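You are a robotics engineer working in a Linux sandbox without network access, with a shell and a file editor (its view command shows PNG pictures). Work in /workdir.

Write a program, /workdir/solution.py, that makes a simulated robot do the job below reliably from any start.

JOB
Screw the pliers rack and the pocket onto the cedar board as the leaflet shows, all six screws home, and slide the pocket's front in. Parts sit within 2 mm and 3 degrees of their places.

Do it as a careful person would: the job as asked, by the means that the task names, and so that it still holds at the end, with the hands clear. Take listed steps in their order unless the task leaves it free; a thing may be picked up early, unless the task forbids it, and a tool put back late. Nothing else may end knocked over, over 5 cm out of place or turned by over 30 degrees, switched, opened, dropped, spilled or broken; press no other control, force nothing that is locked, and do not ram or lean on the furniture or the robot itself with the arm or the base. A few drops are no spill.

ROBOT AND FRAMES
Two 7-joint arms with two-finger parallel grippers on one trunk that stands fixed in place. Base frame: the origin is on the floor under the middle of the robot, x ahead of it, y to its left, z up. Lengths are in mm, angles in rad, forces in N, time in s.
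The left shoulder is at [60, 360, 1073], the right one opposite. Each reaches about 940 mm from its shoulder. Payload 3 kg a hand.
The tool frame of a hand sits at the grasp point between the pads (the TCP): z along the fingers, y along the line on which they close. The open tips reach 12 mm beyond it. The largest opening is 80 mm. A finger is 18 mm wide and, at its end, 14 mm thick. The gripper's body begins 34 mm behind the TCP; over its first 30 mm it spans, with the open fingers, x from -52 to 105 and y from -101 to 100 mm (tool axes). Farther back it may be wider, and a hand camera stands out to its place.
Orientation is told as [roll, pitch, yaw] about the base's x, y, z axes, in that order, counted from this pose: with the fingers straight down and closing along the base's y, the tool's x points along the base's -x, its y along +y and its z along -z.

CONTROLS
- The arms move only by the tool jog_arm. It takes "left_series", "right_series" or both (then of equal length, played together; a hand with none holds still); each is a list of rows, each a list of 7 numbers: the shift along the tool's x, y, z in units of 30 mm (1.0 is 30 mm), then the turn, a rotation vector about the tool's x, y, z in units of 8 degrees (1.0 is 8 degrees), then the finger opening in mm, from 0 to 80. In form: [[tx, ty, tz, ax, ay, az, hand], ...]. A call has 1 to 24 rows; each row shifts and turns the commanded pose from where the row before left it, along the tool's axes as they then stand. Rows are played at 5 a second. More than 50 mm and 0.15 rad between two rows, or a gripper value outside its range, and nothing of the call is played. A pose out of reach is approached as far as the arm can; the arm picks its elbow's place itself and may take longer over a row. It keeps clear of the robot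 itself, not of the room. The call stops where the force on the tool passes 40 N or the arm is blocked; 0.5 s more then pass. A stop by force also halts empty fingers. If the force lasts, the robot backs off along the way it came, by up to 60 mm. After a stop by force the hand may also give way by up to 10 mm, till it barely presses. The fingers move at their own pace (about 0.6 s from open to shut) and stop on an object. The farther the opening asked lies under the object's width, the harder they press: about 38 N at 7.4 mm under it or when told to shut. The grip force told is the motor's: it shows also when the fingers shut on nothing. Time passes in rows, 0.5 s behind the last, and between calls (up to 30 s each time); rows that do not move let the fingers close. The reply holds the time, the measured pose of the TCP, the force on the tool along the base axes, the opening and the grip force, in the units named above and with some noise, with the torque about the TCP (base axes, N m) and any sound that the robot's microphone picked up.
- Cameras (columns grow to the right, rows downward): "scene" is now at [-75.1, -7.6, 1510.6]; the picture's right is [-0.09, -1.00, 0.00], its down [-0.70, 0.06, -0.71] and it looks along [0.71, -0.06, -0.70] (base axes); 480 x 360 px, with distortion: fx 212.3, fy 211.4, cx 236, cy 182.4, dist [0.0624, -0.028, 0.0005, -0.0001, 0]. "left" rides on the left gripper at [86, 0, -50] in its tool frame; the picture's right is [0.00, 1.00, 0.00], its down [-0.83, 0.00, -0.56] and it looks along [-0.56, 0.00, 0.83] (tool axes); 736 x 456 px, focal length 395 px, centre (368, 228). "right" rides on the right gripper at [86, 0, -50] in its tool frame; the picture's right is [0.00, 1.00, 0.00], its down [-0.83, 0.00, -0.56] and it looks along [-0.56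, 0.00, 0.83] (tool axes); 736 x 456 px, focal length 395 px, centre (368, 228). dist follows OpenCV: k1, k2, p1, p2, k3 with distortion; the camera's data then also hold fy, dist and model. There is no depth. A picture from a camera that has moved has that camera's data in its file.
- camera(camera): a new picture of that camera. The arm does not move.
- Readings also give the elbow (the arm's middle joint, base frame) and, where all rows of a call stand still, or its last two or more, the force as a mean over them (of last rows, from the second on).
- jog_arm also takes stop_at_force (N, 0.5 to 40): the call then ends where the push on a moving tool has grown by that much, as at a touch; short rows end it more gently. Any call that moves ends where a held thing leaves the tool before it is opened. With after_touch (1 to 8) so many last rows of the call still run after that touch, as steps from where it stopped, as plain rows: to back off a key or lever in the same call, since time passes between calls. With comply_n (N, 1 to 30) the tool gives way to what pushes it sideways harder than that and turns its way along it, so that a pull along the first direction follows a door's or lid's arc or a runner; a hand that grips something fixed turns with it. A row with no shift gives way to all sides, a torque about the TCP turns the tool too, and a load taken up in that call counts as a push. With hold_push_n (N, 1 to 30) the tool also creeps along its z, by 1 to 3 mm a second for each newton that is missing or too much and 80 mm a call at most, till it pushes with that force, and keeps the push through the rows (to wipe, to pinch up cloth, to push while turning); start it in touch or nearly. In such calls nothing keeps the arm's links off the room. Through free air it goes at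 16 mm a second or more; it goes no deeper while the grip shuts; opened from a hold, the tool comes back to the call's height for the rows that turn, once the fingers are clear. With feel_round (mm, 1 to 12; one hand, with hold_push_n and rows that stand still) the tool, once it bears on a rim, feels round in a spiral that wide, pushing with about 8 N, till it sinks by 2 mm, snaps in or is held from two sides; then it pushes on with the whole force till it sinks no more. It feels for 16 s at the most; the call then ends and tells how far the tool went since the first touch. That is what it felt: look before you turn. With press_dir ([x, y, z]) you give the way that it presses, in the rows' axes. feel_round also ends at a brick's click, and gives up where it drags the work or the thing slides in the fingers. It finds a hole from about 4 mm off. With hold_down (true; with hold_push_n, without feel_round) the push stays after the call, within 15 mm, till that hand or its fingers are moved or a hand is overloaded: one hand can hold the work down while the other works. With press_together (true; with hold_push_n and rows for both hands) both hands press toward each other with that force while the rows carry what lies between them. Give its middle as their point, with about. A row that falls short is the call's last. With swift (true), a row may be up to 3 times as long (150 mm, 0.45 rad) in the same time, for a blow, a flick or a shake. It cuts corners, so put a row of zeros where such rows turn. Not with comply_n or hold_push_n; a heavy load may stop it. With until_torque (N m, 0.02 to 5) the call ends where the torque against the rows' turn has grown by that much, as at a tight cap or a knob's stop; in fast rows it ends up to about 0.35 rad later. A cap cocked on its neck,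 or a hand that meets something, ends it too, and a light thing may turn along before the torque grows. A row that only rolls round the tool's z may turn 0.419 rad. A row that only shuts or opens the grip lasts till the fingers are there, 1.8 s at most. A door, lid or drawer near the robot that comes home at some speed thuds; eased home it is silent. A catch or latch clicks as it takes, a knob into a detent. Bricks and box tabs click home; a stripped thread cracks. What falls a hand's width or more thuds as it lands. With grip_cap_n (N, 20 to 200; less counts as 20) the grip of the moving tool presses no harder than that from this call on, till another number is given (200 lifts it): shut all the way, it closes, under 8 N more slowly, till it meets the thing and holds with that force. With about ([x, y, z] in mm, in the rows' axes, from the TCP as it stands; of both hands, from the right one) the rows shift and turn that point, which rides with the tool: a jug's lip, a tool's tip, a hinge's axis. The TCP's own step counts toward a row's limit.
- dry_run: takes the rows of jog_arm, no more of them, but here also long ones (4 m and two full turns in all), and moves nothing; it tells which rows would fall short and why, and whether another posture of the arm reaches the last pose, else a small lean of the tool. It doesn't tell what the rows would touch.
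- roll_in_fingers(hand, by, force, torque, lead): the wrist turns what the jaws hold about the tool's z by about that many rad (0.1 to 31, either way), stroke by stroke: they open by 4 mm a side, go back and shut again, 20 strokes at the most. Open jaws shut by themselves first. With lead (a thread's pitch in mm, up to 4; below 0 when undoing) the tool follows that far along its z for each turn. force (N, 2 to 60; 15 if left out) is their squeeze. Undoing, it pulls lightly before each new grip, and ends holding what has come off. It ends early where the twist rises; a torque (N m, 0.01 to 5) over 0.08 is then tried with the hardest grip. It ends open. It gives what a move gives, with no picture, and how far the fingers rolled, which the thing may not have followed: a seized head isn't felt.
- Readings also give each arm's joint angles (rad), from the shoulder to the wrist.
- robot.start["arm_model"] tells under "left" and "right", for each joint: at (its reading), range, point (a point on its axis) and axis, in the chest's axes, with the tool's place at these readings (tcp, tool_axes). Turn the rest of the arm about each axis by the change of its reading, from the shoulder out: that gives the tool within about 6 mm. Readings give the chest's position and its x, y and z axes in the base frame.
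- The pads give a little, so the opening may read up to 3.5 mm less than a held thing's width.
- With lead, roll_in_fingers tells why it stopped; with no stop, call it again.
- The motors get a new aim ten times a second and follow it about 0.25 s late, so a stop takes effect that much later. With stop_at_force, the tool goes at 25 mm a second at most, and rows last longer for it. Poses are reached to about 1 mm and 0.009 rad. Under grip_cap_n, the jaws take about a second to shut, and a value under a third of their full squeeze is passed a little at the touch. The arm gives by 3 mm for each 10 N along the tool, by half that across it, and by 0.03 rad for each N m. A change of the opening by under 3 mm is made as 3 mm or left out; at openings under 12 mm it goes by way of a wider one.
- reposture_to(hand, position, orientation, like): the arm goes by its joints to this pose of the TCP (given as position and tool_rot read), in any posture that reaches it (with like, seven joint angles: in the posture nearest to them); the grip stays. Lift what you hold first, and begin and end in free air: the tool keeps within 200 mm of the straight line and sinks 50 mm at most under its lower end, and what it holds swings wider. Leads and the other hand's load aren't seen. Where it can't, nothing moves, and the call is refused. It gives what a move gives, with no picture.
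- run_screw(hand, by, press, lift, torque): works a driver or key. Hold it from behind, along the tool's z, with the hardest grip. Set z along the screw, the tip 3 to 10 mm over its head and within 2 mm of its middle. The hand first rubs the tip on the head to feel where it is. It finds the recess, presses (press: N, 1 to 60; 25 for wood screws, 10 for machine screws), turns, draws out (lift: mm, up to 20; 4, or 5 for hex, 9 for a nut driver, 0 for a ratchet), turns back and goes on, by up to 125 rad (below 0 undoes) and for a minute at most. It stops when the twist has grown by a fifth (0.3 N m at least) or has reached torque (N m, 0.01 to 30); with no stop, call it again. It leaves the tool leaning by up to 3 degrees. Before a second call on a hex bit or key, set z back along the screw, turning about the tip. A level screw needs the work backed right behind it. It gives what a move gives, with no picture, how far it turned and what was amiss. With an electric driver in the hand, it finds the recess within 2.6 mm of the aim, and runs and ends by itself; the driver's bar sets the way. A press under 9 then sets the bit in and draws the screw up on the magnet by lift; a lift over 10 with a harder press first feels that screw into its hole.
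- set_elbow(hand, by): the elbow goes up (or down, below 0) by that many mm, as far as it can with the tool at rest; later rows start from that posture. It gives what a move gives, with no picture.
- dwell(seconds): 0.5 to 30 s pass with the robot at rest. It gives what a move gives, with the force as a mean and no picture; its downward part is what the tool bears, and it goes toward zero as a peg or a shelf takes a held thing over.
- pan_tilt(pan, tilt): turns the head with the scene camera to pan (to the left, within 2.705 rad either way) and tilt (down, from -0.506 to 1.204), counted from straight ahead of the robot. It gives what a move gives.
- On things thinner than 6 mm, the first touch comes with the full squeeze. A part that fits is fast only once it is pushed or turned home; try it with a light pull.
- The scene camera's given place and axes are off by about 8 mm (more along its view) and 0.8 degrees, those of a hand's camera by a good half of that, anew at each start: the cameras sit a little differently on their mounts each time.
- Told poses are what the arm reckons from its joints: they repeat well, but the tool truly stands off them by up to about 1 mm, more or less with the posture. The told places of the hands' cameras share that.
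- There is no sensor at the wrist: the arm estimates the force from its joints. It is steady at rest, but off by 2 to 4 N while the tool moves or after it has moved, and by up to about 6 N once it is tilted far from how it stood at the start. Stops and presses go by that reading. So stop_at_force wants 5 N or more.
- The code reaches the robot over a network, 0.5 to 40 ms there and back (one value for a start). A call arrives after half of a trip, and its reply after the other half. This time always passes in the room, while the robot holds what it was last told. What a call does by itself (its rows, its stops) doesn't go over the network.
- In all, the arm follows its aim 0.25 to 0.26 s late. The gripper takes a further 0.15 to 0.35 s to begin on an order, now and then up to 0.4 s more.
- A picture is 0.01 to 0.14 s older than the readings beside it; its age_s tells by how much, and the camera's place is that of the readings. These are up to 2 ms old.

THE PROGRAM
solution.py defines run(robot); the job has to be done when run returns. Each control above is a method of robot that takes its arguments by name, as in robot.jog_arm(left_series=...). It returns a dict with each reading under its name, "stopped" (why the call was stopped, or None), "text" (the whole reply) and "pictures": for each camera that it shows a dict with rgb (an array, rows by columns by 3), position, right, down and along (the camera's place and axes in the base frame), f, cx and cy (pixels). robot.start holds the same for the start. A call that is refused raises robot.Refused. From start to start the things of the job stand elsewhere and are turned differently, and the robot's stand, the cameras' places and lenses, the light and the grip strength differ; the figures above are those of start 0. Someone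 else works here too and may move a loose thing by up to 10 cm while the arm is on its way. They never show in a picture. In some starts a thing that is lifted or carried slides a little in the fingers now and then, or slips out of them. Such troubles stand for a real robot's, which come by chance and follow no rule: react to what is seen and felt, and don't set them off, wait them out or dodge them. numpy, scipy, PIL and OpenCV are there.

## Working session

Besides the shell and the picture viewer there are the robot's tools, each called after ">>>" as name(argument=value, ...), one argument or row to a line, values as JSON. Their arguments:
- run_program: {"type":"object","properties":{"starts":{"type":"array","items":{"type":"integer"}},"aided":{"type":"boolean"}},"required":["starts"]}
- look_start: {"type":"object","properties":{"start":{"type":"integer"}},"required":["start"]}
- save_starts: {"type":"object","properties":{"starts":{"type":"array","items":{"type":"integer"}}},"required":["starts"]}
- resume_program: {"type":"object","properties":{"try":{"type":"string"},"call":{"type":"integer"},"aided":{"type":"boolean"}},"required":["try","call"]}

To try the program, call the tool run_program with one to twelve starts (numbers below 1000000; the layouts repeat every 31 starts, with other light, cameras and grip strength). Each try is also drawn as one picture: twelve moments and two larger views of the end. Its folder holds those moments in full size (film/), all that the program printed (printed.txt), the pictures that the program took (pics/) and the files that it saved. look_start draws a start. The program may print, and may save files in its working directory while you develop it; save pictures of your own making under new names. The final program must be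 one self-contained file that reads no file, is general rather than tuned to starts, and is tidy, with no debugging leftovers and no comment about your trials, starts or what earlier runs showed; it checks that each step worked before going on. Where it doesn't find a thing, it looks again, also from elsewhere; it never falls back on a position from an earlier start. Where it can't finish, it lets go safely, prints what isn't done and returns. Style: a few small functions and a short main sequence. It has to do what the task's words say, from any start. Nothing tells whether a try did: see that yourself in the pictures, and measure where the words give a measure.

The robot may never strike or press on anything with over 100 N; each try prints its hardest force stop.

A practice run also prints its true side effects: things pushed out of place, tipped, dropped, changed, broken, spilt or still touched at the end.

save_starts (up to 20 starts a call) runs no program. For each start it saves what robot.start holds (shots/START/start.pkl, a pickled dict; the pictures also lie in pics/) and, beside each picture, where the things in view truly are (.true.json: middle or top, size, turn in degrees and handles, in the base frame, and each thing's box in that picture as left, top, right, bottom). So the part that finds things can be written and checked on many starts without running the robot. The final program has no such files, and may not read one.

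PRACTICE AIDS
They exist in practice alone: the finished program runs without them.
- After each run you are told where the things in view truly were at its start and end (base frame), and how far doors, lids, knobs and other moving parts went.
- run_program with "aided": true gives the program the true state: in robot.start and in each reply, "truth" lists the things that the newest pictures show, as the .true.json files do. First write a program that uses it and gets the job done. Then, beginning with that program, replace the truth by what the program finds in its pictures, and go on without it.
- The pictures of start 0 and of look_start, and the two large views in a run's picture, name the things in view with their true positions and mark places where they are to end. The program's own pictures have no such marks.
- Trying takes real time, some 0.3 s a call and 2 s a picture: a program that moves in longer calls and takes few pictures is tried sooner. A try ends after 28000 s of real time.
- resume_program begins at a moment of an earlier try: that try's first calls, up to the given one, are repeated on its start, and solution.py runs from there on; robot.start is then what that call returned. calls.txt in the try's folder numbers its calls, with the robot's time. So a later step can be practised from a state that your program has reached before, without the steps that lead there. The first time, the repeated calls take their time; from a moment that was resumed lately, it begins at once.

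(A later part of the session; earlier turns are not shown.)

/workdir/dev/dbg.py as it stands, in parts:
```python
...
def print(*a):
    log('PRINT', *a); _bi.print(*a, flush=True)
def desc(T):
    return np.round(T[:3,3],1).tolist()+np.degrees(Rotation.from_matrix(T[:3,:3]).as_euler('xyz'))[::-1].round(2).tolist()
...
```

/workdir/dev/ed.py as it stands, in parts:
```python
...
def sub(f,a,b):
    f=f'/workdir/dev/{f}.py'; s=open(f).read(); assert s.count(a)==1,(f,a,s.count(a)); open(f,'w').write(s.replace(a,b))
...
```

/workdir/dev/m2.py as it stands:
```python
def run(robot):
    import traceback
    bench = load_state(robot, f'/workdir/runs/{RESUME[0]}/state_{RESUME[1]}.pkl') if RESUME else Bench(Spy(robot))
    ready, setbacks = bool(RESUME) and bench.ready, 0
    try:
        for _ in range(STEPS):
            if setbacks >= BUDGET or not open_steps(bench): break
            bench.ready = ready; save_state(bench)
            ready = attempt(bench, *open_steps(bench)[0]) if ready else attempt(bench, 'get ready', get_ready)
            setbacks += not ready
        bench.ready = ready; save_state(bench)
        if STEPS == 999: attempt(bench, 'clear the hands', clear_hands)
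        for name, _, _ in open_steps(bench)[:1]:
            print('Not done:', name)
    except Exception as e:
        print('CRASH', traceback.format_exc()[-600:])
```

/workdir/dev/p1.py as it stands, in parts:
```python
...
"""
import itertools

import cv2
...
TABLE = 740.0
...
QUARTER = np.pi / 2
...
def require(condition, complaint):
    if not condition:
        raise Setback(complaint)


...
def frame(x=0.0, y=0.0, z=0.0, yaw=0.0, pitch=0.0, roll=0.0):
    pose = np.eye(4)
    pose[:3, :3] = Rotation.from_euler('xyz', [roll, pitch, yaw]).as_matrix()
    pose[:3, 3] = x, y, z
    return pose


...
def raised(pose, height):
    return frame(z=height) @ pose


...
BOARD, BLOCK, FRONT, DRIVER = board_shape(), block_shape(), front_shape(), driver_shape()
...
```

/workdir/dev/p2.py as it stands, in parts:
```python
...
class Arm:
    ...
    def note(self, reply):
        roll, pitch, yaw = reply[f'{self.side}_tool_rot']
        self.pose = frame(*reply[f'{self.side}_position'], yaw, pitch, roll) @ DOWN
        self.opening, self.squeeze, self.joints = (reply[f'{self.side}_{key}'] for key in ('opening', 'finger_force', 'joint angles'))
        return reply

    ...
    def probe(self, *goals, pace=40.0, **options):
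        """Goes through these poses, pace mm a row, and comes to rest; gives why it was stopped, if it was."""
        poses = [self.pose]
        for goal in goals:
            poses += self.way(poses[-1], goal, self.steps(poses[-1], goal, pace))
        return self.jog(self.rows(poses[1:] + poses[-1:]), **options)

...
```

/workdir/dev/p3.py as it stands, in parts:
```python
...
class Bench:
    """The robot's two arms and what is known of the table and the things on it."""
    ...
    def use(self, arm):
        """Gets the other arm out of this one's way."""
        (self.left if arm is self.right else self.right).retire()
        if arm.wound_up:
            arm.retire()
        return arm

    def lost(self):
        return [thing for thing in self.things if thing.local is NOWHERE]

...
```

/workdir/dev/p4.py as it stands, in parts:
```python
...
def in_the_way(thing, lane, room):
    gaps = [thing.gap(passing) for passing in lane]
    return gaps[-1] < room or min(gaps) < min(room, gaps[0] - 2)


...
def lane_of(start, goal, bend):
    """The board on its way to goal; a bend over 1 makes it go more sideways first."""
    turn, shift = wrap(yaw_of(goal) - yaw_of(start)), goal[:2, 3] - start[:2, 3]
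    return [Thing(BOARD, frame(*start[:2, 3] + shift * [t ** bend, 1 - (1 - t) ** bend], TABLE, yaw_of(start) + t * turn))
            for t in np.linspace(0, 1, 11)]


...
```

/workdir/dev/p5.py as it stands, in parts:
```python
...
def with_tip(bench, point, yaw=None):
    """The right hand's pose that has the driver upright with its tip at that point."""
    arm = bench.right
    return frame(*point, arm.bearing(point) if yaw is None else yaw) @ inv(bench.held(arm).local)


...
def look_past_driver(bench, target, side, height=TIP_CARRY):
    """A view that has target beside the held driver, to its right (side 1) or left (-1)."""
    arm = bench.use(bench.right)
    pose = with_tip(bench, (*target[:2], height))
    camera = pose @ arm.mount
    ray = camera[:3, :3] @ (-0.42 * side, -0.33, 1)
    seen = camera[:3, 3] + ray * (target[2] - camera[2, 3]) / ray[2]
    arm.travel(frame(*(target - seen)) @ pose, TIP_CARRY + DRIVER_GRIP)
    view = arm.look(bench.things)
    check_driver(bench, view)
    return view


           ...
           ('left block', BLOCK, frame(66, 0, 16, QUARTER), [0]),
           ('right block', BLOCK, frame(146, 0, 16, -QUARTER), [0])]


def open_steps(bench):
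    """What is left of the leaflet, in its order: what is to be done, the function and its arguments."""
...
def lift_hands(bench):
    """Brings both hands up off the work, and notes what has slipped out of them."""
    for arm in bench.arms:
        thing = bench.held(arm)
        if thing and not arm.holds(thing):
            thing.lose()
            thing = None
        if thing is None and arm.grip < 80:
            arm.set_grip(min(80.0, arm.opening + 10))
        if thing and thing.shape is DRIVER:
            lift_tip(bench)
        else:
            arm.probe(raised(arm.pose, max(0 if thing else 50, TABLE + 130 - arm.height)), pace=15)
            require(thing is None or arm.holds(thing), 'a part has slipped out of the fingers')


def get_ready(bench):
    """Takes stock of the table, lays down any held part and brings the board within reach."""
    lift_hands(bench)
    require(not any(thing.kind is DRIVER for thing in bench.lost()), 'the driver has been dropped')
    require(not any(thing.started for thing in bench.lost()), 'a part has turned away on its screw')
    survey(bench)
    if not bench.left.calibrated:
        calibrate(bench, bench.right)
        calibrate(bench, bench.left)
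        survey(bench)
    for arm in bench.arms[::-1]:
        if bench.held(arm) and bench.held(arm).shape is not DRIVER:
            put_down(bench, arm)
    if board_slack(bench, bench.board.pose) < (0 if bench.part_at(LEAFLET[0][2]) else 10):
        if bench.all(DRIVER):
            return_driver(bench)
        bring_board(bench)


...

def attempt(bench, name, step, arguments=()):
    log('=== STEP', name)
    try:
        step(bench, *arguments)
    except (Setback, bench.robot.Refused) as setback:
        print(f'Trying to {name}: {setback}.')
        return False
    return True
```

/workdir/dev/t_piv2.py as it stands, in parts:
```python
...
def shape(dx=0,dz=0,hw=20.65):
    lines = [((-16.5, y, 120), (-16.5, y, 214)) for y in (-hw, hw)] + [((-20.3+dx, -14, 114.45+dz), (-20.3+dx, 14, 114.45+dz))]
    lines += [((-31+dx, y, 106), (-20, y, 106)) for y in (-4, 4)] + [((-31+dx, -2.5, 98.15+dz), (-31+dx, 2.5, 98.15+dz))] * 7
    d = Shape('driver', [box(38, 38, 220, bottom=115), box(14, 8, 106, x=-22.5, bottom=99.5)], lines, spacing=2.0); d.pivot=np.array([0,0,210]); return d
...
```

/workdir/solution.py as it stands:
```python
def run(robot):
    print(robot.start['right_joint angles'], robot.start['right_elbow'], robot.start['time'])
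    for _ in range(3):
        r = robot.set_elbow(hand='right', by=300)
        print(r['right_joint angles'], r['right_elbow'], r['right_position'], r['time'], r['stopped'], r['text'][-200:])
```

```bash
cd /workdir; ls runs | tail -3; wc -l solution.py; cd dev; grep -n "def lane_of" -A22 p4.py; grep -n "def retire" -A9 p2.py; grep -n "#24[3-9] \|#25[0-2] " ../runs/050_start184/trace.txt | cut -c1-200
```

```text
050_start184
050_start185
051_start184
5 solution.py
290:def lane_of(start, goal, bend):
291-    """The board on its way to goal; a bend over 1 makes it go more sideways first."""
292-    turn, shift = wrap(yaw_of(goal) - yaw_of(start)), goal[:2, 3] - start[:2, 3]
293-    return [Thing(BOARD, frame(*start[:2, 3] + shift * [t ** bend, 1 - (1 - t) ** bend], TABLE, yaw_of(start) + t * turn))
294-            for t in np.linspace(0, 1, 11)]
295-
296-
297-def plan_lane(bench):
298-    """The board's way to where both hands reach it, past the stand and the tool block."""
299-    start, fixed = bench.board.pose, [bench.stand, bench.holder]
300-    goals = [frame(x, y, TABLE, np.radians(yaw)) for x in range(610, 720, 10) for y in range(-10, 140, 10)
301-             for yaw in range(-102, -77, 4)]
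302-    rated = [(min(board_slack(bench, goal), 18) - 0.03 * apart(start, goal)[0] - 5 * apart(start, goal)[1], goal)
303-             for goal in goals if board_slack(bench, goal) > 2
304-             and bench.table.margin(apply(goal, corners(BOARD.bounds))).min() > 0]
305-    for (_, goal), bend in itertools.product(sorted(rated, key=lambda rating: -rating[0]), (1, 1.5, 2, 4)):
306-        lane = lane_of(start, goal, bend)
307-        if not any(in_the_way(thing, lane, 16) for thing in fixed):
308-            return lane
309-    raise Setback('there is no room for the board within reach of both hands')
310-
311-
312-def drag(bench, lane):
104:    def retire(self):
105-        """Takes the hand aside and, if the elbow has wandered, gives the arm an easy posture again."""
106-        if apart(self.pose, self.rest)[0] > 10:
107-            self.travel(self.rest, self.height if self.height > TABLE + 260 else TABLE + 130)
108-        if self.wound_up:
109-            self.note(self.robot.reposture_to(hand=self.side, position=self.rest[:3, 3].tolist(),
110-                                              orientation=[0, 0, 0], like=self.easy_joints))
111-
112-    def set_grip(self, opening):
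113-        self.grip = opening
423:  #243 jog_arm {'right': 10} t=380.2 | [559.6, -450.8, 1080.4] [-0.004, -0.003, -0.005] F[1.1, 1.1, -1.8] T[-0.22, 0.02, -0.16] o42.0 g29.8 J[1.8, 0.3, -2.1, 2.2, 0.3, 1.1, -0.4] right joints allo
427:  #244 jog_arm {'left': 3} t=381.5 | [420.4, 261.0, 1140.4] [0.0, -0.147, -0.005] F[-0.6, -1.1, 0.9] T[0.09, -0.03, -0.03] o80.0 g0.1 J[0.2, -0.7, 0.1, 2.6, 0.0, 1.1, 0.2] left joints allow a turn
428:  #245 jog_arm {'left': 5} t=383.0 | [420.0, 260.8, 1190.8] [0.0, -0.149, -0.005] F[-0.5, -2.9, -0.5] T[0.31, -0.16, 0.07] o80.0 g0.0 J[0.2, -0.7, 0.1, 2.4, 0.0, 1.2, 0.2] left joints allow a turn
429:  #246 jog_arm {'right': 8} t=385.1 | [560.3, -451.6, 1006.8] [-0.004, -0.003, -0.005] F[1.7, 1.1, -2.1] T[-0.2, 0.21, 0.13] o42.0 g30.2 J[1.7, 0.1, -1.9, 2.3, 0.1, 0.9, -0.3] right joints allow a
430:  #247 jog_arm {'left': 8, 'right': 8} t=387.4 | [500.4, 219.9, 1099.6] [-0.005, -0.005, 0.004] F[-0.6, -2.5, 0.6] T[0.24, -0.12, 0.0] o80.0 g0.2 J[0.2, -0.3, 0.1, 2.3, 0.0, 1.1, 0.3] | [499.3, -2
431:  #248 camera {'camera': 'left'} t=None
432:  #249 camera {'camera': 'right'} t=None
441:  #250 jog_arm {'right': 9} t=390.2 | [560.0, -450.5, 1080.3] [0.002, 0.0, 0.0] F[1.3, 1.6, -3.3] T[-0.12, 0.24, -0.22] o42.0 g30.0 J[1.9, 0.2, -2.1, 2.2, 0.2, 1.1, -0.4] right joints allow a turn
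442:  #251 reposture_to {'hand': 'right', 'position': [560.0, -450.0, 1080.0], 'orientation': [0, 0, 0], 'like': [-0.01, -0.35, 0.08, 2.52, 0.03, 0.96, 0.04]} t=394.4 | [559.8, -450.0, 1079.9] [0.0, 0
443:  #252 jog_arm {'left': 16} t=398.5 | [718.3, 420.7, 799.5] [0.003, 0.002, 1.562] F[-1.6, -2.3, -0.6] T[0.37, -0.13, 0.02] o48.0 g0.0 J[-0.0, 0.7, -0.1, 1.7, 0.1, 0.7, 1.4] left joints allow a tur
```

```bash
cd /workdir/dev; python3 - <<'P'
from ed import *
sub('p1','import itertools\n','import contextlib\nimport itertools\n')
sub('p2','''        if self.wound_up:
            self.note(self.robot.reposture_to(hand=self.side, position=self.rest[:3, 3].tolist(),
                                              orientation=[0, 0, 0], like=self.easy_joints))''',
'''        if self.wound_up:
            with contextlib.suppress(self.robot.Refused):
                self.note(self.robot.reposture_to(hand=self.side, position=self.rest[:3, 3].tolist(),
                                                  orientation=[0, 0, 0], like=self.easy_joints))''')
sub('p2','gives the arm an easy posture again."""','gives the arm an easy posture again where it can."""')
sub('p4','''    for (_, goal), bend in itertools.product(sorted(rated, key=lambda rating: -rating[0]), (1, 1.5, 2, 4)):
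        lane = lane_of(start, goal, bend)
        if not any(in_the_way(thing, lane, 16) for thing in fixed):''',
'''    for room, (_, goal), bend in itertools.product((16, 5), sorted(rated, key=lambda rating: -rating[0]), (1, 1.5, 2, 4)):
        lane = lane_of(start, goal, bend)
        if not any(in_the_way(thing, lane, room) for thing in fixed):''')
sub('p5','''    arm = bench.use(bench.right)
    pose = with_tip(bench, (*target[:2], height))''','''    arm, pose = bench.right, with_tip(bench, (*target[:2], height))''')
sub('p5','''            arm.probe(raised(arm.pose, max(0 if thing else 50, TABLE + 130 - arm.height)), pace=15)''',
'''            height = np.clip(arm.height + (0 if thing else 50), TABLE + 130, TABLE + 340)
            arm.probe(raised(arm.pose, height - arm.height), pace=15)''')
sub('p5','''def get_ready(bench):''','''def beyond_repair(bench):
    """The names of lost things that cannot be taken up again: the driver, and a part that hangs on a screw."""
    return ', '.join(thing.shape.name for thing in bench.lost() if thing.kind is DRIVER or thing.started)


def get_ready(bench):''')
sub('p5','''    require(not any(thing.kind is DRIVER for thing in bench.lost()), 'the driver has been dropped')
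    require(not any(thing.started for thing in bench.lost()), 'a part has turned away on its screw')
''','''    require(not beyond_repair(bench), f'the {beyond_repair(bench)} cannot be taken up again')
''')
sub('p5','''def attempt(bench, name, step, arguments=()):
''','''def attempt(bench, name, step, arguments=()):
    """Does a step; tells whether it has worked."""
''')
sub('m2',"if setbacks >= BUDGET or not open_steps(bench): break","if setbacks >= BUDGET or not open_steps(bench) or beyond_repair(bench): break")
P
cat > main.py <<'P'


def run(robot):
    bench, ready, setbacks = Bench(robot), False, 0
    while open_steps(bench) and setbacks < MOST_SETBACKS and not beyond_repair(bench):
        ready = attempt(bench, *open_steps(bench)[0]) if ready else attempt(bench, 'get ready', get_ready)
        setbacks += not ready
    attempt(bench, 'clear the hands', clear_hands)
    for name, _, _ in open_steps(bench):
        print('Not done:', name)
P
python3 - <<'P'
from ed import *
sub('p5',"""           ('right block', BLOCK, frame(146, 0, 16, -QUARTER), [0])]
""","""           ('right block', BLOCK, frame(146, 0, 16, -QUARTER), [0])]
MOST_SETBACKS = 14
""")
P
cat > final.sh <<'P'
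#!/bin/bash
# final build: no logging
cd /workdir; cat dev/p1.py dev/p2.py dev/p3.py dev/p4.py dev/p5.py dev/main.py | grep -v '^ *log(' | grep -v '^ *bench.mouth = ' > ${1:-solution.py}
python3 -m py_compile ${1:-solution.py}; python3 -m pyflakes ${1:-solution.py}; wc -l ${1:-solution.py}; grep -n "log(\|mouth = mouth\|desc(" ${1:-solution.py} | grep -v "np.log("
P
chmod +x final.sh; ./final.sh /tmp/final.py; awk 'length>125' /tmp/final.py | wc -l; cd ..; dev/go.sh 12; cat dev/sum.py
```

```text
1565 /tmp/final.py
3
import re,glob,sys,numpy as np
# compact summary of a run's trace
for d in sorted(sum([glob.glob('/workdir/runs/'+a.replace('_','_start')+('*' if '_' not in a else '')) for a in sys.argv[1:]],[])):
    print('#####',d.split('/')[-1]); o=''; last=None
    for l in open(d+'/trace.txt'):
        l=l.rstrip().replace('np.float64','')
        m=re.match(r'   (driving \d+|rests|felt) \[(.*?)\] ?(\S*)',l)
        if l.startswith('STATE'):
            if o: print(o)
            o=l[6:]; last=None
        elif l.startswith('=== STEP'): o+=' '+l[9:].replace('drive a screw of the','screw').replace('start a screw of the','start').replace('the ','')+':'
        elif m:
            v=m[2].split(); k=m[1].replace('driving ','')
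            o+=(f' <{k} {v[0]},{v[1]}>' if k!=last else ' ')+v[2]; last=k
        elif re.match('   (pressed|circled)',l): o+=' '+l.split()[0][0].upper()+'['+' '.join(l[l.index('[')+1:-1].split())+']'
        elif l.startswith('screwed'): o+=' ='+' '.join(l[8:].split())
        elif l.startswith('mounted'): o+=' M['+' '.join(l[l.rindex('[')+1:-1].split())+']'
        elif l.startswith('put down'): o+=' park'
        elif l.startswith('advance'): o+=' A'+str(eval(l[l.index('['):])[:3]).replace(' ','')
        elif l.startswith(('PRINT','front in')): o+=' !!'+l.split(': ')[-1]
        elif l.startswith('driver in holder'): o+=f' tilt{float(l.split()[3]):.2f}'
    print(o)
python3.13: No module named pyflakes
```

>>> run_program(
  starts=[214,215,192,186,187,188,190,199,200,202],
)

```text
start 214: the program ran to its end; ended at 800 s after 499 calls; force stops 0; side effects: none; picture: runs/052_start214/film.png
truly, at the start (base frame, mm): cedar board middle [755.0, -3.0, 749.0], turned -89.0 degrees; walnut spacer middle [645.0, 261.0, 750.0], turned 172.0 degrees; walnut spacer middle [638.0, 335.0, 750.0], turned -168.0 degrees; pliers bar middle [592.0, 2.0, 747.0], turned -92.0 degrees; grooved cherry block middle [779.0, 223.0, 750.0], turned 160.0 degrees; grooved cherry block middle [757.0, 308.0, 750.0], turned -15.0 degrees; pocket front middle [866.0, 396.0, 750.0], turned 144.0 degrees; wood screw middle [616.0, -129.0, 761.0], turned -104.0 degrees; wood screw middle [609.0, -158.0, 761.0], turned -104.0 degrees; wood screw middle [602.0, -187.0, 761.0], turned -104.0 degrees; wood screw middle [646.0, -137.0, 761.0], turned -104.0 degrees; wood screw middle [638.0, -166.0, 761.0], turned -104.0 degrees; wood screw middle [631.0, -195.0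, 761.0], turned -104.0 degrees; electric cross screwdriver middle [754.0, -265.0, 899.0], turned -81.0 degrees; way bar (green end pushed in: it drives in; red: o middle [749.0, -266.0, 848.0], slid to 5.0 (shut -5.0, open 5.0); cross screwdriver middle [768.0, -347.0, 841.0], turned -81.0 degrees
truly, at the end (base frame, mm): cedar board middle [630.0, 89.0, 749.0], turned -86.0 degrees; walnut spacer middle [630.0, 94.0, 766.0], turned -176.0 degrees; walnut spacer middle [620.0, 234.0, 766.0], turned -176.0 degrees; pliers bar middle [605.0, 163.0, 783.0], turned -86.0 degrees; grooved cherry block middle [635.0, 23.0, 766.0], turned -177.0 degrees; grooved cherry block middle [641.0, -56.0, 766.0], turned 3.0 degrees; pocket front middle [643.0, -16.0, 775.0], turned -86.0 degrees; wood screw middle [650.0, 95.0, 760.0], turned 123.0 degrees; wood screw middle [635.0, 23.0, 760.0], turned 112.0 degrees; wood screw middle [640.0, -57.0, 760.0], turned 138.0 degrees; cross screwdriver middle [768.0, -347.0, 841.0], turned -81.0 degrees; electric cross screwdriver middle [752.0, -266.0, 899.0], turned -80.0 degrees; way bar (green end pushed in: it drives in; red: o middle [748.0, -267.0, 848.0], slid to 5.0 (shut -5.0, open 5.0); electric cross screwdriver shaft middle [754.0, -265.0, 795.0], turned to -14204.7 degrees (shut 0.0, open 360.0); tool block middle [762.0, -307.0, 775.0], turned -81.0 degrees; screw stand middle [620.0, -163.0, 754.0], turned -105.0 degrees
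truly, parts that move: way bar (green end pushed in: it drives in; red: o slides from -5 (shut) to 5 (open) mm: 5 at the start, 5 to 5 on the way, 5 at the end; electric cross screwdriver shaft turns from 0 (shut) to 360 (open) degrees: 0 at the start, -14204.7 to 0 on the way, -14204.7 at the end
Trying to fetch the front: the pocket front is not where it was seen.

start 215: the program ran to its end; ended at 909 s after 539 calls; force stops 0; side effects: none; picture: runs/052_start215/film.png
truly, at the start (base frame, mm): cedar board middle [821.0, -116.0, 749.0], turned -91.0 degrees; walnut spacer middle [676.0, 128.0, 750.0], turned 178.0 degrees; walnut spacer middle [737.0, 206.0, 750.0], turned 152.0 degrees; pliers bar middle [689.0, -76.0, 747.0], turned -110.0 degrees; grooved cherry block middle [864.0, 149.0, 750.0], turned -156.0 degrees; grooved cherry block middle [824.0, 216.0, 750.0], turned 33.0 degrees; pocket front middle [811.0, 345.0, 750.0], turned -82.0 degrees; wood screw middle [643.0, -321.0, 761.0], turned -65.0 degrees; wood screw middle [656.0, -348.0, 761.0], turned -65.0 degrees; wood screw middle [669.0, -375.0, 761.0], turned -65.0 degrees; wood screw middle [670.0, -308.0, 761.0], turned -65.0 degrees; wood screw middle [683.0, -335.0, 761.0], turned -65.0 degrees; wood screw middle [696.0, -362.0, 761.0], turned -65.0 degrees; screw stand middle [669.0, -342.0, 754.0], turned -65.0 degrees
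truly, at the end (base frame, mm): cedar board middle [673.0, 4.0, 749.0], turned -95.0 degrees; walnut spacer middle [674.0, 9.0, 766.0], turned 174.0 degrees; walnut spacer middle [687.0, 149.0, 766.0], turned 174.0 degrees; pliers bar middle [661.0, 81.0, 783.0], turned 85.0 degrees; grooved cherry block middle [668.0, -62.0, 766.0], turned 174.0 degrees; grooved cherry block middle [660.0, -141.0, 766.0], turned -6.0 degrees; pocket front middle [668.0, -102.0, 775.0], turned -96.0 degrees; wood screw middle [667.0, -61.0, 760.0], turned 128.0 degrees; wood screw middle [694.0, 8.0, 760.0], turned -157.0 degrees; wood screw middle [660.0, -141.0, 760.0], turned -144.0 degrees; screw stand middle [659.0, -342.0, 754.0], turned -65.0 degrees
truly, parts that move: way bar (green end pushed in: it drives in; red: o slides from -5 (shut) to 5 (open) mm: 5 at the start, 5 to 5 on the way, 5 at the end; electric cross screwdriver shaft turns from 0 (shut) to 360 (open) degrees: 0 at the start, -15575.4 to 0 on the way, -15575.4 at the end

start 192: the program ran to its end; ended at 803 s after 506 calls; force stops 0; side effects: none; picture: runs/052_start192/film.png
truly, at the start (base frame, mm): cedar board middle [806.0, -27.0, 749.0], turned -80.0 degrees; walnut spacer middle [672.0, 199.0, 750.0], turned -176.0 degrees; walnut spacer middle [576.0, 185.0, 750.0], turned 163.0 degrees; pliers bar middle [642.0, 34.0, 747.0], turned -81.0 degrees; grooved cherry block middle [813.0, 207.0, 750.0], turned 159.0 degrees; grooved cherry block middle [858.0, 281.0, 750.0], turned 31.0 degrees; pocket front middle [751.0, 372.0, 750.0], turned 110.0 degrees; wood screw middle [622.0, -327.0, 761.0], turned -105.0 degrees; wood screw middle [614.0, -356.0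, 761.0], turned -105.0 degrees; wood screw middle [606.0, -385.0, 761.0], turned -105.0 degrees; wood screw middle [651.0, -335.0, 761.0], turned -105.0 degrees; wood screw middle [643.0, -364.0, 761.0], turned -105.0 degrees; wood screw middle [635.0, -393.0, 761.0], turned -105.0 degrees; screw stand middle [628.0, -360.0, 754.0], turned -105.0 degrees; electric cross screwdriver middle [825.0, -354.0, 899.0], turned -88.0 degrees; way bar (green end pushed in: it drives in; red: o middle [821.0, -354.0, 848.0], slid to 5.0 (shut -5.0, open 5.0)
truly, at the end (base frame, mm): cedar board middle [658.0, 40.0, 749.0], turned -83.0 degrees; walnut spacer middle [658.0, 45.0, 766.0], turned -173.0 degrees; walnut spacer middle [641.0, 184.0, 766.0], turned -174.0 degrees; pliers bar middle [630.0, 112.0, 783.0], turned 97.0 degrees; grooved cherry block middle [666.0, -26.0, 766.0], turned -174.0 degrees; grooved cherry block middle [676.0, -105.0, 766.0], turned 6.0 degrees; pocket front middle [676.0, -65.0, 775.0], turned -83.0 degrees; wood screw middle [677.0, 47.0, 760.0], turned 88.0 degrees; wood screw middle [638.0, 43.0, 774.0], turned 80.0 degrees; wood screw middle [666.0, -25.0, 760.0], turned -171.0 degrees; wood screw middle [676.0, -105.0, 760.0], turned 154.0 degrees; electric cross screwdriver middle [828.0, -354.0, 899.0], turned -88.0 degrees; screw stand middle [620.0, -359.0, 754.0], turned -106.0 degrees; cross screwdriver middle [829.0, -437.0, 841.0], turned -88.0 degrees; way bar (green end pushed in: it drives in; red: o middle [822.0, -354.0, 849.0], slid to 5.0 (shut -5.0, open 5.0); electric cross screwdriver shaft middle [826.0, -354.0, 795.0], turned to -14273.4 degrees (shut 0.0, open 360.0)
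truly, parts that move: way bar (green end pushed in: it drives in; red: o slides from -5 (shut) to 5 (open) mm: 5 at the start, 5 to 5 on the way, 5 at the end; electric cross screwdriver shaft turns from 0 (shut) to 360 (open) degrees: 0 at the start, -14273.4 to 0 on the way, -14273.4 at the end

start 186: the program ran to its end; ended at 222 s after 136 calls; force stops 0; side effects: hb bar is still touched; picture: runs/052_start186/film.png
truly, at the start (base frame, mm): cedar board middle [776.0, -88.0, 749.0], turned -78.0 degrees; walnut spacer middle [646.0, 144.0, 750.0], turned -168.0 degrees; walnut spacer middle [652.0, 246.0, 750.0], turned -154.0 degrees; pliers bar middle [597.0, -123.0, 747.0], turned -110.0 degrees; grooved cherry block middle [914.0, 144.0, 750.0], turned 165.0 degrees; grooved cherry block middle [764.0, 198.0, 750.0], turned 14.0 degrees; pocket front middle [833.0, 323.0, 750.0], turned -112.0 degrees; wood screw middle [745.0, -325.0, 761.0], turned -78.0 degrees; wood screw middle [751.0, -355.0, 761.0], turned -78.0 degrees; wood screw middle [757.0, -384.0, 761.0], turned -78.0 degrees; wood screw middle [774.0, -319.0, 761.0], turned -78.0 degrees; wood screw middle [780.0, -348.0, 761.0], turned -78.0 degrees; wood screw middle [786.0, -378.0, 761.0], turned -78.0 degrees; screw stand middle [765.0, -352.0, 754.0], turned -78.0 degrees; electric cross screwdriver middle [900.0, -391.0, 899.0], turned -95.0 degrees; way bar (green end pushed in: it drives in; red: o middle [896.0, -391.0, 848.0], slid to 5.0 (shut -5.0, open 5.0)
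truly, at the end (base frame, mm): cedar board middle [776.0, -88.0, 749.0], turned -78.0 degrees; walnut spacer middle [646.0, 144.0, 750.0], turned -168.0 degrees; walnut spacer middle [652.0, 246.0, 750.0], turned -154.0 degrees; pliers bar middle [580.0, 311.0, 774.0], turned -90.0 degrees; grooved cherry block middle [914.0, 144.0, 750.0], turned 165.0 degrees; grooved cherry block middle [764.0, 198.0, 750.0], turned 14.0 degrees; pocket front middle [833.0, 323.0, 750.0], turned -112.0 degrees; wood screw middle [745.0, -325.0, 761.0], turned -78.0 degrees; wood screw middle [751.0, -355.0, 761.0], turned -78.0 degrees; wood screw middle [757.0, -384.0, 761.0], turned -78.0 degrees; wood screw middle [774.0, -319.0, 761.0], turned -78.0 degrees; wood screw middle [780.0, -348.0, 761.0], turned -78.0 degrees; wood screw middle [786.0, -378.0, 761.0], turned -78.0 degrees; electric cross screwdriver middle [900.0, -391.0, 899.0], turned -95.0 degrees; screw stand middle [765.0, -352.0, 754.0], turned -78.0 degrees; cross screwdriver middle [894.0, -474.0, 841.0], turned -95.0 degrees
truly, parts that move: way bar (green end pushed in: it drives in; red: o slides from -5 (shut) to 5 (open) mm: 5 at the start, 5 to 5 on the way, 5 at the end; electric cross screwdriver shaft turns from 0 (shut) to 360 (open) degrees: 0 at the start, 0 to 0 on the way, 0 at the end
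Trying to get ready: the pliers bar is not seen in the fingers.
Trying to get ready: the pliers bar is not seen in the fingers.
Trying to get ready: the pliers bar is not seen in the fingers.
Trying to get ready: the pliers bar is not seen in the fingers.
Trying to get ready: the pliers bar is not seen in the fingers.
Trying to get ready: the pliers bar is not seen in the fingers.
Trying to get ready: the pliers bar is not seen in the fingers.
Trying to get ready: the pliers bar is not seen in the fingers.
Trying to get ready: the pliers bar is not seen in the fingers.
Trying to get ready: the pliers bar is not seen in the fingers.
Trying to get ready: the pliers bar is not seen in the fingers.
Trying to get ready: the pliers bar is not seen in the fingers.
Trying to clear the hands: the pliers bar is not seen in the fingers.
Not done: place the left spacer

start 187: the program ran to its end; ended at 790 s after 483 calls; force stops 0; side effects: none; picture: runs/052_start187/film.png
truly, at the start (base frame, mm): cedar board middle [805.0, -62.0, 749.0], turned -75.0 degrees; walnut spacer middle [619.0, 209.0, 750.0], turned 174.0 degrees; walnut spacer middle [651.0, 310.0, 750.0], turned 167.0 degrees; pliers bar middle [610.0, -64.0, 747.0], turned -61.0 degrees; grooved cherry block middle [920.0, 215.0, 750.0], turned -176.0 degrees; grooved cherry block middle [752.0, 275.0, 750.0], turned 36.0 degrees; pocket front middle [881.0, 375.0, 750.0], turned -146.0 degrees; wood screw middle [570.0, -234.0, 761.0], turned -104.0 degrees; wood screw middle [562.0, -263.0, 761.0], turned -104.0 degrees; wood screw middle [555.0, -292.0, 761.0], turned -104.0 degrees; wood screw middle [599.0, -241.0, 761.0], turned -104.0 degrees; wood screw middle [591.0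, -270.0, 761.0], turned -104.0 degrees; wood screw middle [584.0, -300.0, 761.0], turned -104.0 degrees; electric cross screwdriver middle [811.0, -373.0, 899.0], turned -69.0 degrees; screw stand middle [576.0, -267.0, 754.0], turned -104.0 degrees; way bar (green end pushed in: it drives in; red: o middle [806.0, -374.0, 848.0], slid to 5.0 (shut -5.0, open 5.0)
truly, at the end (base frame, mm): cedar board middle [637.0, 20.0, 749.0], turned -78.0 degrees; walnut spacer middle [635.0, 25.0, 766.0], turned -169.0 degrees; walnut spacer middle [607.0, 162.0, 766.0], turned -169.0 degrees; pliers bar middle [602.0, 90.0, 783.0], turned -79.0 degrees; grooved cherry block middle [650.0, -44.0, 766.0], turned -169.0 degrees; grooved cherry block middle [666.0, -123.0, 766.0], turned 11.0 degrees; pocket front middle [663.0, -83.0, 775.0], turned -78.0 degrees; wood screw middle [655.0, 29.0, 760.0], turned 108.0 degrees; wood screw middle [650.0, -45.0, 760.0], turned 81.0 degrees; wood screw middle [666.0, -123.0, 760.0], turned 132.0 degrees; electric cross screwdriver middle [812.0, -374.0, 899.0], turned -69.0 degrees; way bar (green end pushed in: it drives in; red: o middle [807.0, -375.0, 848.0], slid to 5.0 (shut -5.0, open 5.0); cross screwdriver middle [841.0, -451.0, 841.0], turned -69.0 degrees; screw stand middle [560.0, -269.0, 754.0], turned -104.0 degrees; electric cross screwdriver shaft middle [811.0, -373.0, 795.0], turned to -14859.4 degrees (shut 0.0, open 360.0); tool block middle [826.0, -412.0, 775.0], turned -69.0 degrees
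truly, parts that move: way bar (green end pushed in: it drives in; red: o slides from -5 (shut) to 5 (open) mm: 5 at the start, 5 to 5 on the way, 5 at the end; electric cross screwdriver shaft turns from 0 (shut) to 360 (open) degrees: 0 at the start, -14859.4 to 0 on the way, -14859.4 at the end
Trying to get ready: stopped in row 24 (left hand): the held thing left the tool.
Trying to get ready: stopped in row 16 (left hand): the held thing left the tool.
Trying to place the bar: the pliers bar is not where it was seen.

start 188: the program ran to its end; ended at 721 s after 440 calls; force stops 0; side effects: none; picture: runs/052_start188/film.png
truly, at the start (base frame, mm): cedar board middle [775.0, 50.0, 749.0], turned -85.0 degrees; walnut spacer middle [635.0, 308.0, 750.0], turned 171.0 degrees; walnut spacer middle [628.0, 381.0, 750.0], turned -166.0 degrees; pliers bar middle [604.0, 122.0, 747.0], turned -102.0 degrees; grooved cherry block middle [839.0, 293.0, 750.0], turned 162.0 degrees; grooved cherry block middle [880.0, 387.0, 750.0], turned -25.0 degrees; pocket front middle [736.0, 446.0, 750.0], turned -130.0 degrees; wood screw middle [677.0, -222.0, 761.0], turned -111.0 degrees; wood screw middle [666.0, -250.0, 761.0], turned -111.0 degrees; wood screw middle [655.0, -278.0, 761.0], turned -111.0 degrees; wood screw middle [705.0, -233.0, 761.0], turned -111.0 degrees; wood screw middle [694.0, -261.0, 761.0], turned -111.0 degrees; wood screw middle [683.0, -289.0, 761.0], turned -111.0 degrees; screw stand middle [680.0, -255.0, 754.0], turned -111.0 degrees; electric cross screwdriver middle [928.0, -256.0, 899.0], turned -77.0 degrees; way bar (green end pushed in: it drives in; red: o middle [924.0, -257.0, 848.0],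 slid to 5.0 (shut -5.0, open 5.0)
truly, at the end (base frame, mm): cedar board middle [668.0, 41.0, 749.0], turned -86.0 degrees; walnut spacer middle [658.0, 185.0, 766.0], turned -176.0 degrees; walnut spacer middle [668.0, 46.0, 766.0], turned -176.0 degrees; pliers bar middle [643.0, 114.0, 783.0], turned 94.0 degrees; grooved cherry block middle [673.0, -25.0, 766.0], turned -177.0 degrees; grooved cherry block middle [679.0, -105.0, 766.0], turned 3.0 degrees; pocket front middle [681.0, -65.0, 775.0], turned -86.0 degrees; wood screw middle [688.0, 47.0, 760.0], turned 142.0 degrees; wood screw middle [673.0, -25.0, 760.0], turned 154.0 degrees; wood screw middle [679.0, -105.0, 760.0], turned 157.0 degrees; screw stand middle [667.0, -254.0, 754.0], turned -110.0 degrees
truly, parts that move: way bar (green end pushed in: it drives in; red: o slides from -5 (shut) to 5 (open) mm: 5 at the start, 5 to 5 on the way, 5 at the end; electric cross screwdriver shaft turns from 0 (shut) to 360 (open) degrees: 0 at the start, -14623.6 to 0 on the way, -14623.6 at the end

start 190: the program ran to its end; ended at 807 s after 501 calls; force stops 0; side effects: none; picture: runs/052_start190/film.png
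truly, at the start (base frame, mm): cedar board middle [783.0, -186.0, 749.0], turned -91.0 degrees; walnut spacer middle [615.0, 93.0, 750.0], turned -176.0 degrees; walnut spacer middle [645.0, 203.0, 750.0], turned 147.0 degrees; pliers bar middle [587.0, -143.0, 747.0], turned -81.0 degrees; grooved cherry block middle [830.0, 43.0, 750.0], turned -152.0 degrees; grooved cherry block middle [882.0, 195.0, 750.0], turned 21.0 degrees; pocket front middle [819.0, 277.0, 750.0], turned -120.0 degrees; wood screw middle [615.0, -292.0, 761.0], turned -111.0 degrees; wood screw middle [604.0, -320.0, 761.0], turned -111.0 degrees; wood screw middle [593.0, -348.0, 761.0], turned -111.0 degrees; wood screw middle [643.0, -303.0, 761.0], turned -111.0 degrees; wood screw middle [632.0, -331.0, 761.0], turned -111.0 degrees; wood screw middle [621.0, -359.0, 761.0], turned -111.0 degrees; screw stand middle [617.0, -326.0, 754.0], turned -111.0 degrees; electric cross screwdriver middle [839.0, -458.0, 899.0], turned -122.0 degrees
truly, at the end (base frame, mm): cedar board middle [651.0, -14.0, 749.0], turned -93.0 degrees; walnut spacer middle [651.0, -9.0, 766.0], turned 177.0 degrees; walnut spacer middle [658.0, 131.0, 766.0], turned 177.0 degrees; pliers bar middle [635.0, 62.0, 783.0], turned -93.0 degrees; grooved cherry block middle [648.0, -80.0, 766.0], turned 176.0 degrees; grooved cherry block middle [644.0, -160.0, 766.0], turned -4.0 degrees; pocket front middle [651.0, -120.0, 775.0], turned -93.0 degrees; wood screw middle [671.0, -10.0, 760.0], turned -169.0 degrees; wood screw middle [631.0, -8.0, 774.0], turned 80.0 degrees; wood screw middle [647.0, -80.0, 760.0], turned 101.0 degrees; wood screw middle [644.0, -160.0, 760.0], turned 151.0 degrees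; cross screwdriver middle [795.0, -529.0, 841.0], turned -122.0 degrees; electric cross screwdriver middle [839.0, -455.0, 899.0], turned -122.0 degrees; screw stand middle [612.0, -326.0, 754.0], turned -111.0 degrees; way bar (green end pushed in: it drives in; red: o middle [835.0, -454.0, 848.0], slid to 5.0 (shut -5.0, open 5.0); electric cross screwdriver shaft middle [840.0, -458.0, 795.0], turned to -14092.4 degrees (shut 0.0, open 360.0)
truly, parts that move: way bar (green end pushed in: it drives in; red: o slides from -5 (shut) to 5 (open) mm: 5 at the start, 5 to 5 on the way, 5 at the end; electric cross screwdriver shaft turns from 0 (shut) to 360 (open) degrees: 0 at the start, -14092.4 to 0 on the way, -14092.4 at the end
Trying to place the left block: stopped in row 4 (left hand): the held thing left the tool.

start 199: the program ran to its end; ended at 910 s after 564 calls; force stops 0; side effects: none; picture: runs/052_start199/film.png
truly, at the start (base frame, mm): cedar board middle [822.0, -126.0, 749.0], turned -89.0 degrees; walnut spacer middle [651.0, 109.0, 750.0], turned 164.0 degrees; walnut spacer middle [703.0, 217.0, 750.0], turned 162.0 degrees; pliers bar middle [622.0, -44.0, 747.0], turned -118.0 degrees; grooved cherry block middle [870.0, 91.0, 750.0], turned 168.0 degrees; grooved cherry block middle [746.0, 112.0, 750.0], turned -23.0 degrees; pocket front middle [847.0, 261.0, 750.0], turned -121.0 degrees; wood screw middle [555.0, -335.0, 761.0], turned -72.0 degrees; wood screw middle [564.0, -364.0, 761.0], turned -73.0 degrees; wood screw middle [573.0, -392.0, 761.0], turned -73.0 degrees; wood screw middle [584.0, -326.0, 761.0], turned -72.0 degrees; wood screw middle [593.0, -355.0, 761.0], turned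 -72.0 degrees; wood screw middle [602.0, -383.0, 761.0], turned -72.0 degrees; screw stand middle [578.0, -359.0, 754.0], turned -72.0 degrees
truly, at the end (base frame, mm): cedar board middle [656.0, 10.0, 749.0], turned -92.0 degrees; walnut spacer middle [661.0, 155.0, 766.0], turned 178.0 degrees; walnut spacer middle [657.0, 15.0, 766.0], turned 178.0 degrees; pliers bar middle [639.0, 86.0, 783.0], turned -92.0 degrees; grooved cherry block middle [654.0, -56.0, 766.0], turned 177.0 degrees; grooved cherry block middle [652.0, -136.0, 766.0], turned -3.0 degrees; pocket front middle [658.0, -96.0, 775.0], turned -92.0 degrees; wood screw middle [654.0, -56.0, 760.0], turned 176.0 degrees; wood screw middle [676.0, 14.0, 760.0], turned -151.0 degrees; wood screw middle [636.0, 16.0, 774.0], turned 86.0 degrees; wood screw middle [651.0, -136.0, 760.0], turned 106.0 degrees; screw stand middle [570.0, -360.0, 754.0], turned -71.0 degrees; electric cross screwdriver middle [904.0, -420.0, 899.0], turned -94.0 degrees; cross screwdriver middle [900.0, -503.0, 841.0], turned -95.0 degrees; way bar (green end pushed in: it drives in; red: o middle [900.0, -420.0, 848.0], slid to 5.0 (shut -5.0, open 5.0); electric cross screwdriver shaft middle [907.0, -420.0, 795.0], turned to -14386.5 degrees (shut 0.0, open 360.0)
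truly, parts that move: way bar (green end pushed in: it drives in; red: o slides from -5 (shut) to 5 (open) mm: 5 at the start, 5 to 5 on the way, 5 at the end; electric cross screwdriver shaft turns from 0 (shut) to 360 (open) degrees: 0 at the start, -14386.5 to 0 on the way, -14386.5 at the end
Trying to place the right block: stopped in row 8 (left hand): the held thing left the tool.
Trying to fetch the front: stopped in row 6 (left hand): the held thing left the tool.
Trying to fetch the front: stopped in row 5 (left hand): the held thing left the tool.

start 200: the program ran to its end; ended at 838 s after 513 calls; force stops 1, the hardest at 40 N; side effects: none; picture: runs/052_start200/film.png
truly, at the start (base frame, mm): cedar board middle [788.0, -65.0, 749.0], turned -109.0 degrees; walnut spacer middle [670.0, 180.0, 750.0], turned 152.0 degrees; walnut spacer middle [649.0, 290.0, 750.0], turned 170.0 degrees; pliers bar middle [621.0, -76.0, 747.0], turned -89.0 degrees; grooved cherry block middle [923.0, 194.0, 750.0], turned 153.0 degrees; grooved cherry block middle [752.0, 289.0, 750.0], turned -12.0 degrees; pocket front middle [725.0, 387.0, 750.0], turned 115.0 degrees; wood screw middle [580.0, -329.0, 761.0], turned -53.0 degrees; wood screw middle [598.0, -353.0, 761.0], turned -53.0 degrees; wood screw middle [616.0, -377.0, 761.0], turned -53.0 degrees; wood screw middle [604.0, -311.0, 761.0], turned -53.0 degrees; wood screw middle [622.0, -335.0, 761.0], turned -53.0 degrees; wood screw middle [640.0, -359.0, 761.0], turned -53.0 degrees; screw stand middle [609.0, -344.0, 754.0], turned -53.0 degrees; cross screwdriver middle [788.0, -435.0, 841.0], turned -123.0 degrees; electric cross screwdriver middle [833.0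, -365.0, 899.0], turned -123.0 degrees
truly, at the end (base frame, mm): cedar board middle [674.0, -6.0, 749.0], turned -104.0 degrees; walnut spacer middle [676.0, -1.0, 766.0], turned 166.0 degrees; walnut spacer middle [710.0, 135.0, 766.0], turned 166.0 degrees; pliers bar middle [674.0, 72.0, 783.0], turned 76.0 degrees; grooved cherry block middle [659.0, -70.0, 766.0], turned 165.0 degrees; grooved cherry block middle [639.0, -147.0, 766.0], turned -15.0 degrees; pocket front middle [654.0, -110.0, 775.0], turned -104.0 degrees; wood screw middle [658.0, -70.0, 760.0], turned -171.0 degrees; wood screw middle [695.0, -6.0, 760.0], turned -113.0 degrees; wood screw middle [656.0, 4.0, 774.0], turned 169.0 degrees; wood screw middle [639.0, -147.0, 760.0], turned -172.0 degrees; cross screwdriver middle [788.0, -436.0, 841.0], turned -124.0 degrees; electric cross screwdriver middle [832.0, -364.0, 899.0], turned -123.0 degrees; screw stand middle [608.0, -344.0, 754.0], turned -52.0 degrees; way bar (green end pushed in: it drives in; red: o middle [829.0, -362.0, 848.0], slid to 5.0 (shut -5.0, open 5.0); tool block middle [811.0, -401.0, 775.0], turned -124.0 degrees
truly, parts that move: way bar (green end pushed in: it drives in; red: o slides from -5 (shut) to 5 (open) mm: 5 at the start, 5 to 5 on the way, 5 at the end; electric cross screwdriver shaft turns from 0 (shut) to 360 (open) degrees: 0 at the start, -13970.4 to 0 on the way, -13970.4 at the end
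Trying to fetch the front: stopped in row 4 (left hand): the held thing left the tool.

start 202: the program ran to its end; ended at 811 s after 503 calls; force stops 0; side effects: none; picture: runs/052_start202/film.png
truly, at the start (base frame, mm): cedar board middle [784.0, -36.0, 749.0], turned -79.0 degrees; walnut spacer middle [626.0, 177.0, 750.0], turned 178.0 degrees; walnut spacer middle [700.0, 266.0, 750.0], turned 158.0 degrees; pliers bar middle [603.0, -69.0, 747.0], turned -111.0 degrees; grooved cherry block middle [755.0, 196.0, 750.0], turned -155.0 degrees; grooved cherry block middle [822.0, 303.0, 750.0], turned -4.0 degrees; pocket front middle [837.0, 370.0, 750.0], turned 179.0 degrees; wood screw middle [662.0, -284.0, 761.0], turned -67.0 degrees; wood screw middle [674.0, -311.0, 761.0], turned -67.0 degrees; wood screw middle [686.0, -339.0, 761.0], turned -67.0 degrees; wood screw middle [690.0, -272.0, 761.0], turned -67.0 degrees; wood screw middle [702.0, -299.0, 761.0], turned -67.0 degrees; wood screw middle [714.0, -327.0, 761.0], turned -67.0 degrees; screw stand middle [687.0, -306.0, 754.0], turned -67.0 degrees; electric cross screwdriver middle [822.0, -341.0, 899.0], turned -100.0 degrees; way bar (green end pushed in: it drives in; red: o middle [818.0, -340.0, 848.0], slid to 5.0 (shut -5.0, open 5.0)
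truly, at the end (base frame, mm): 
truly, parts that move: way bar (green end pushed in: it drives in; red: o slides from -5 (shut) to 5 (open) mm: 5 at the start, 5 to 5 on the way, 5 at the end; electric cross screwdriver shaft turns from 0 (shut) to 360 (open) degrees: 0 at the start, -14730.4 to 0 on the way, -14730.4 at the end
Trying to get ready: the spacer is not where it was seen.
Trying to fetch the front: stopped in row 3 (left hand): the held thing left the tool.
```

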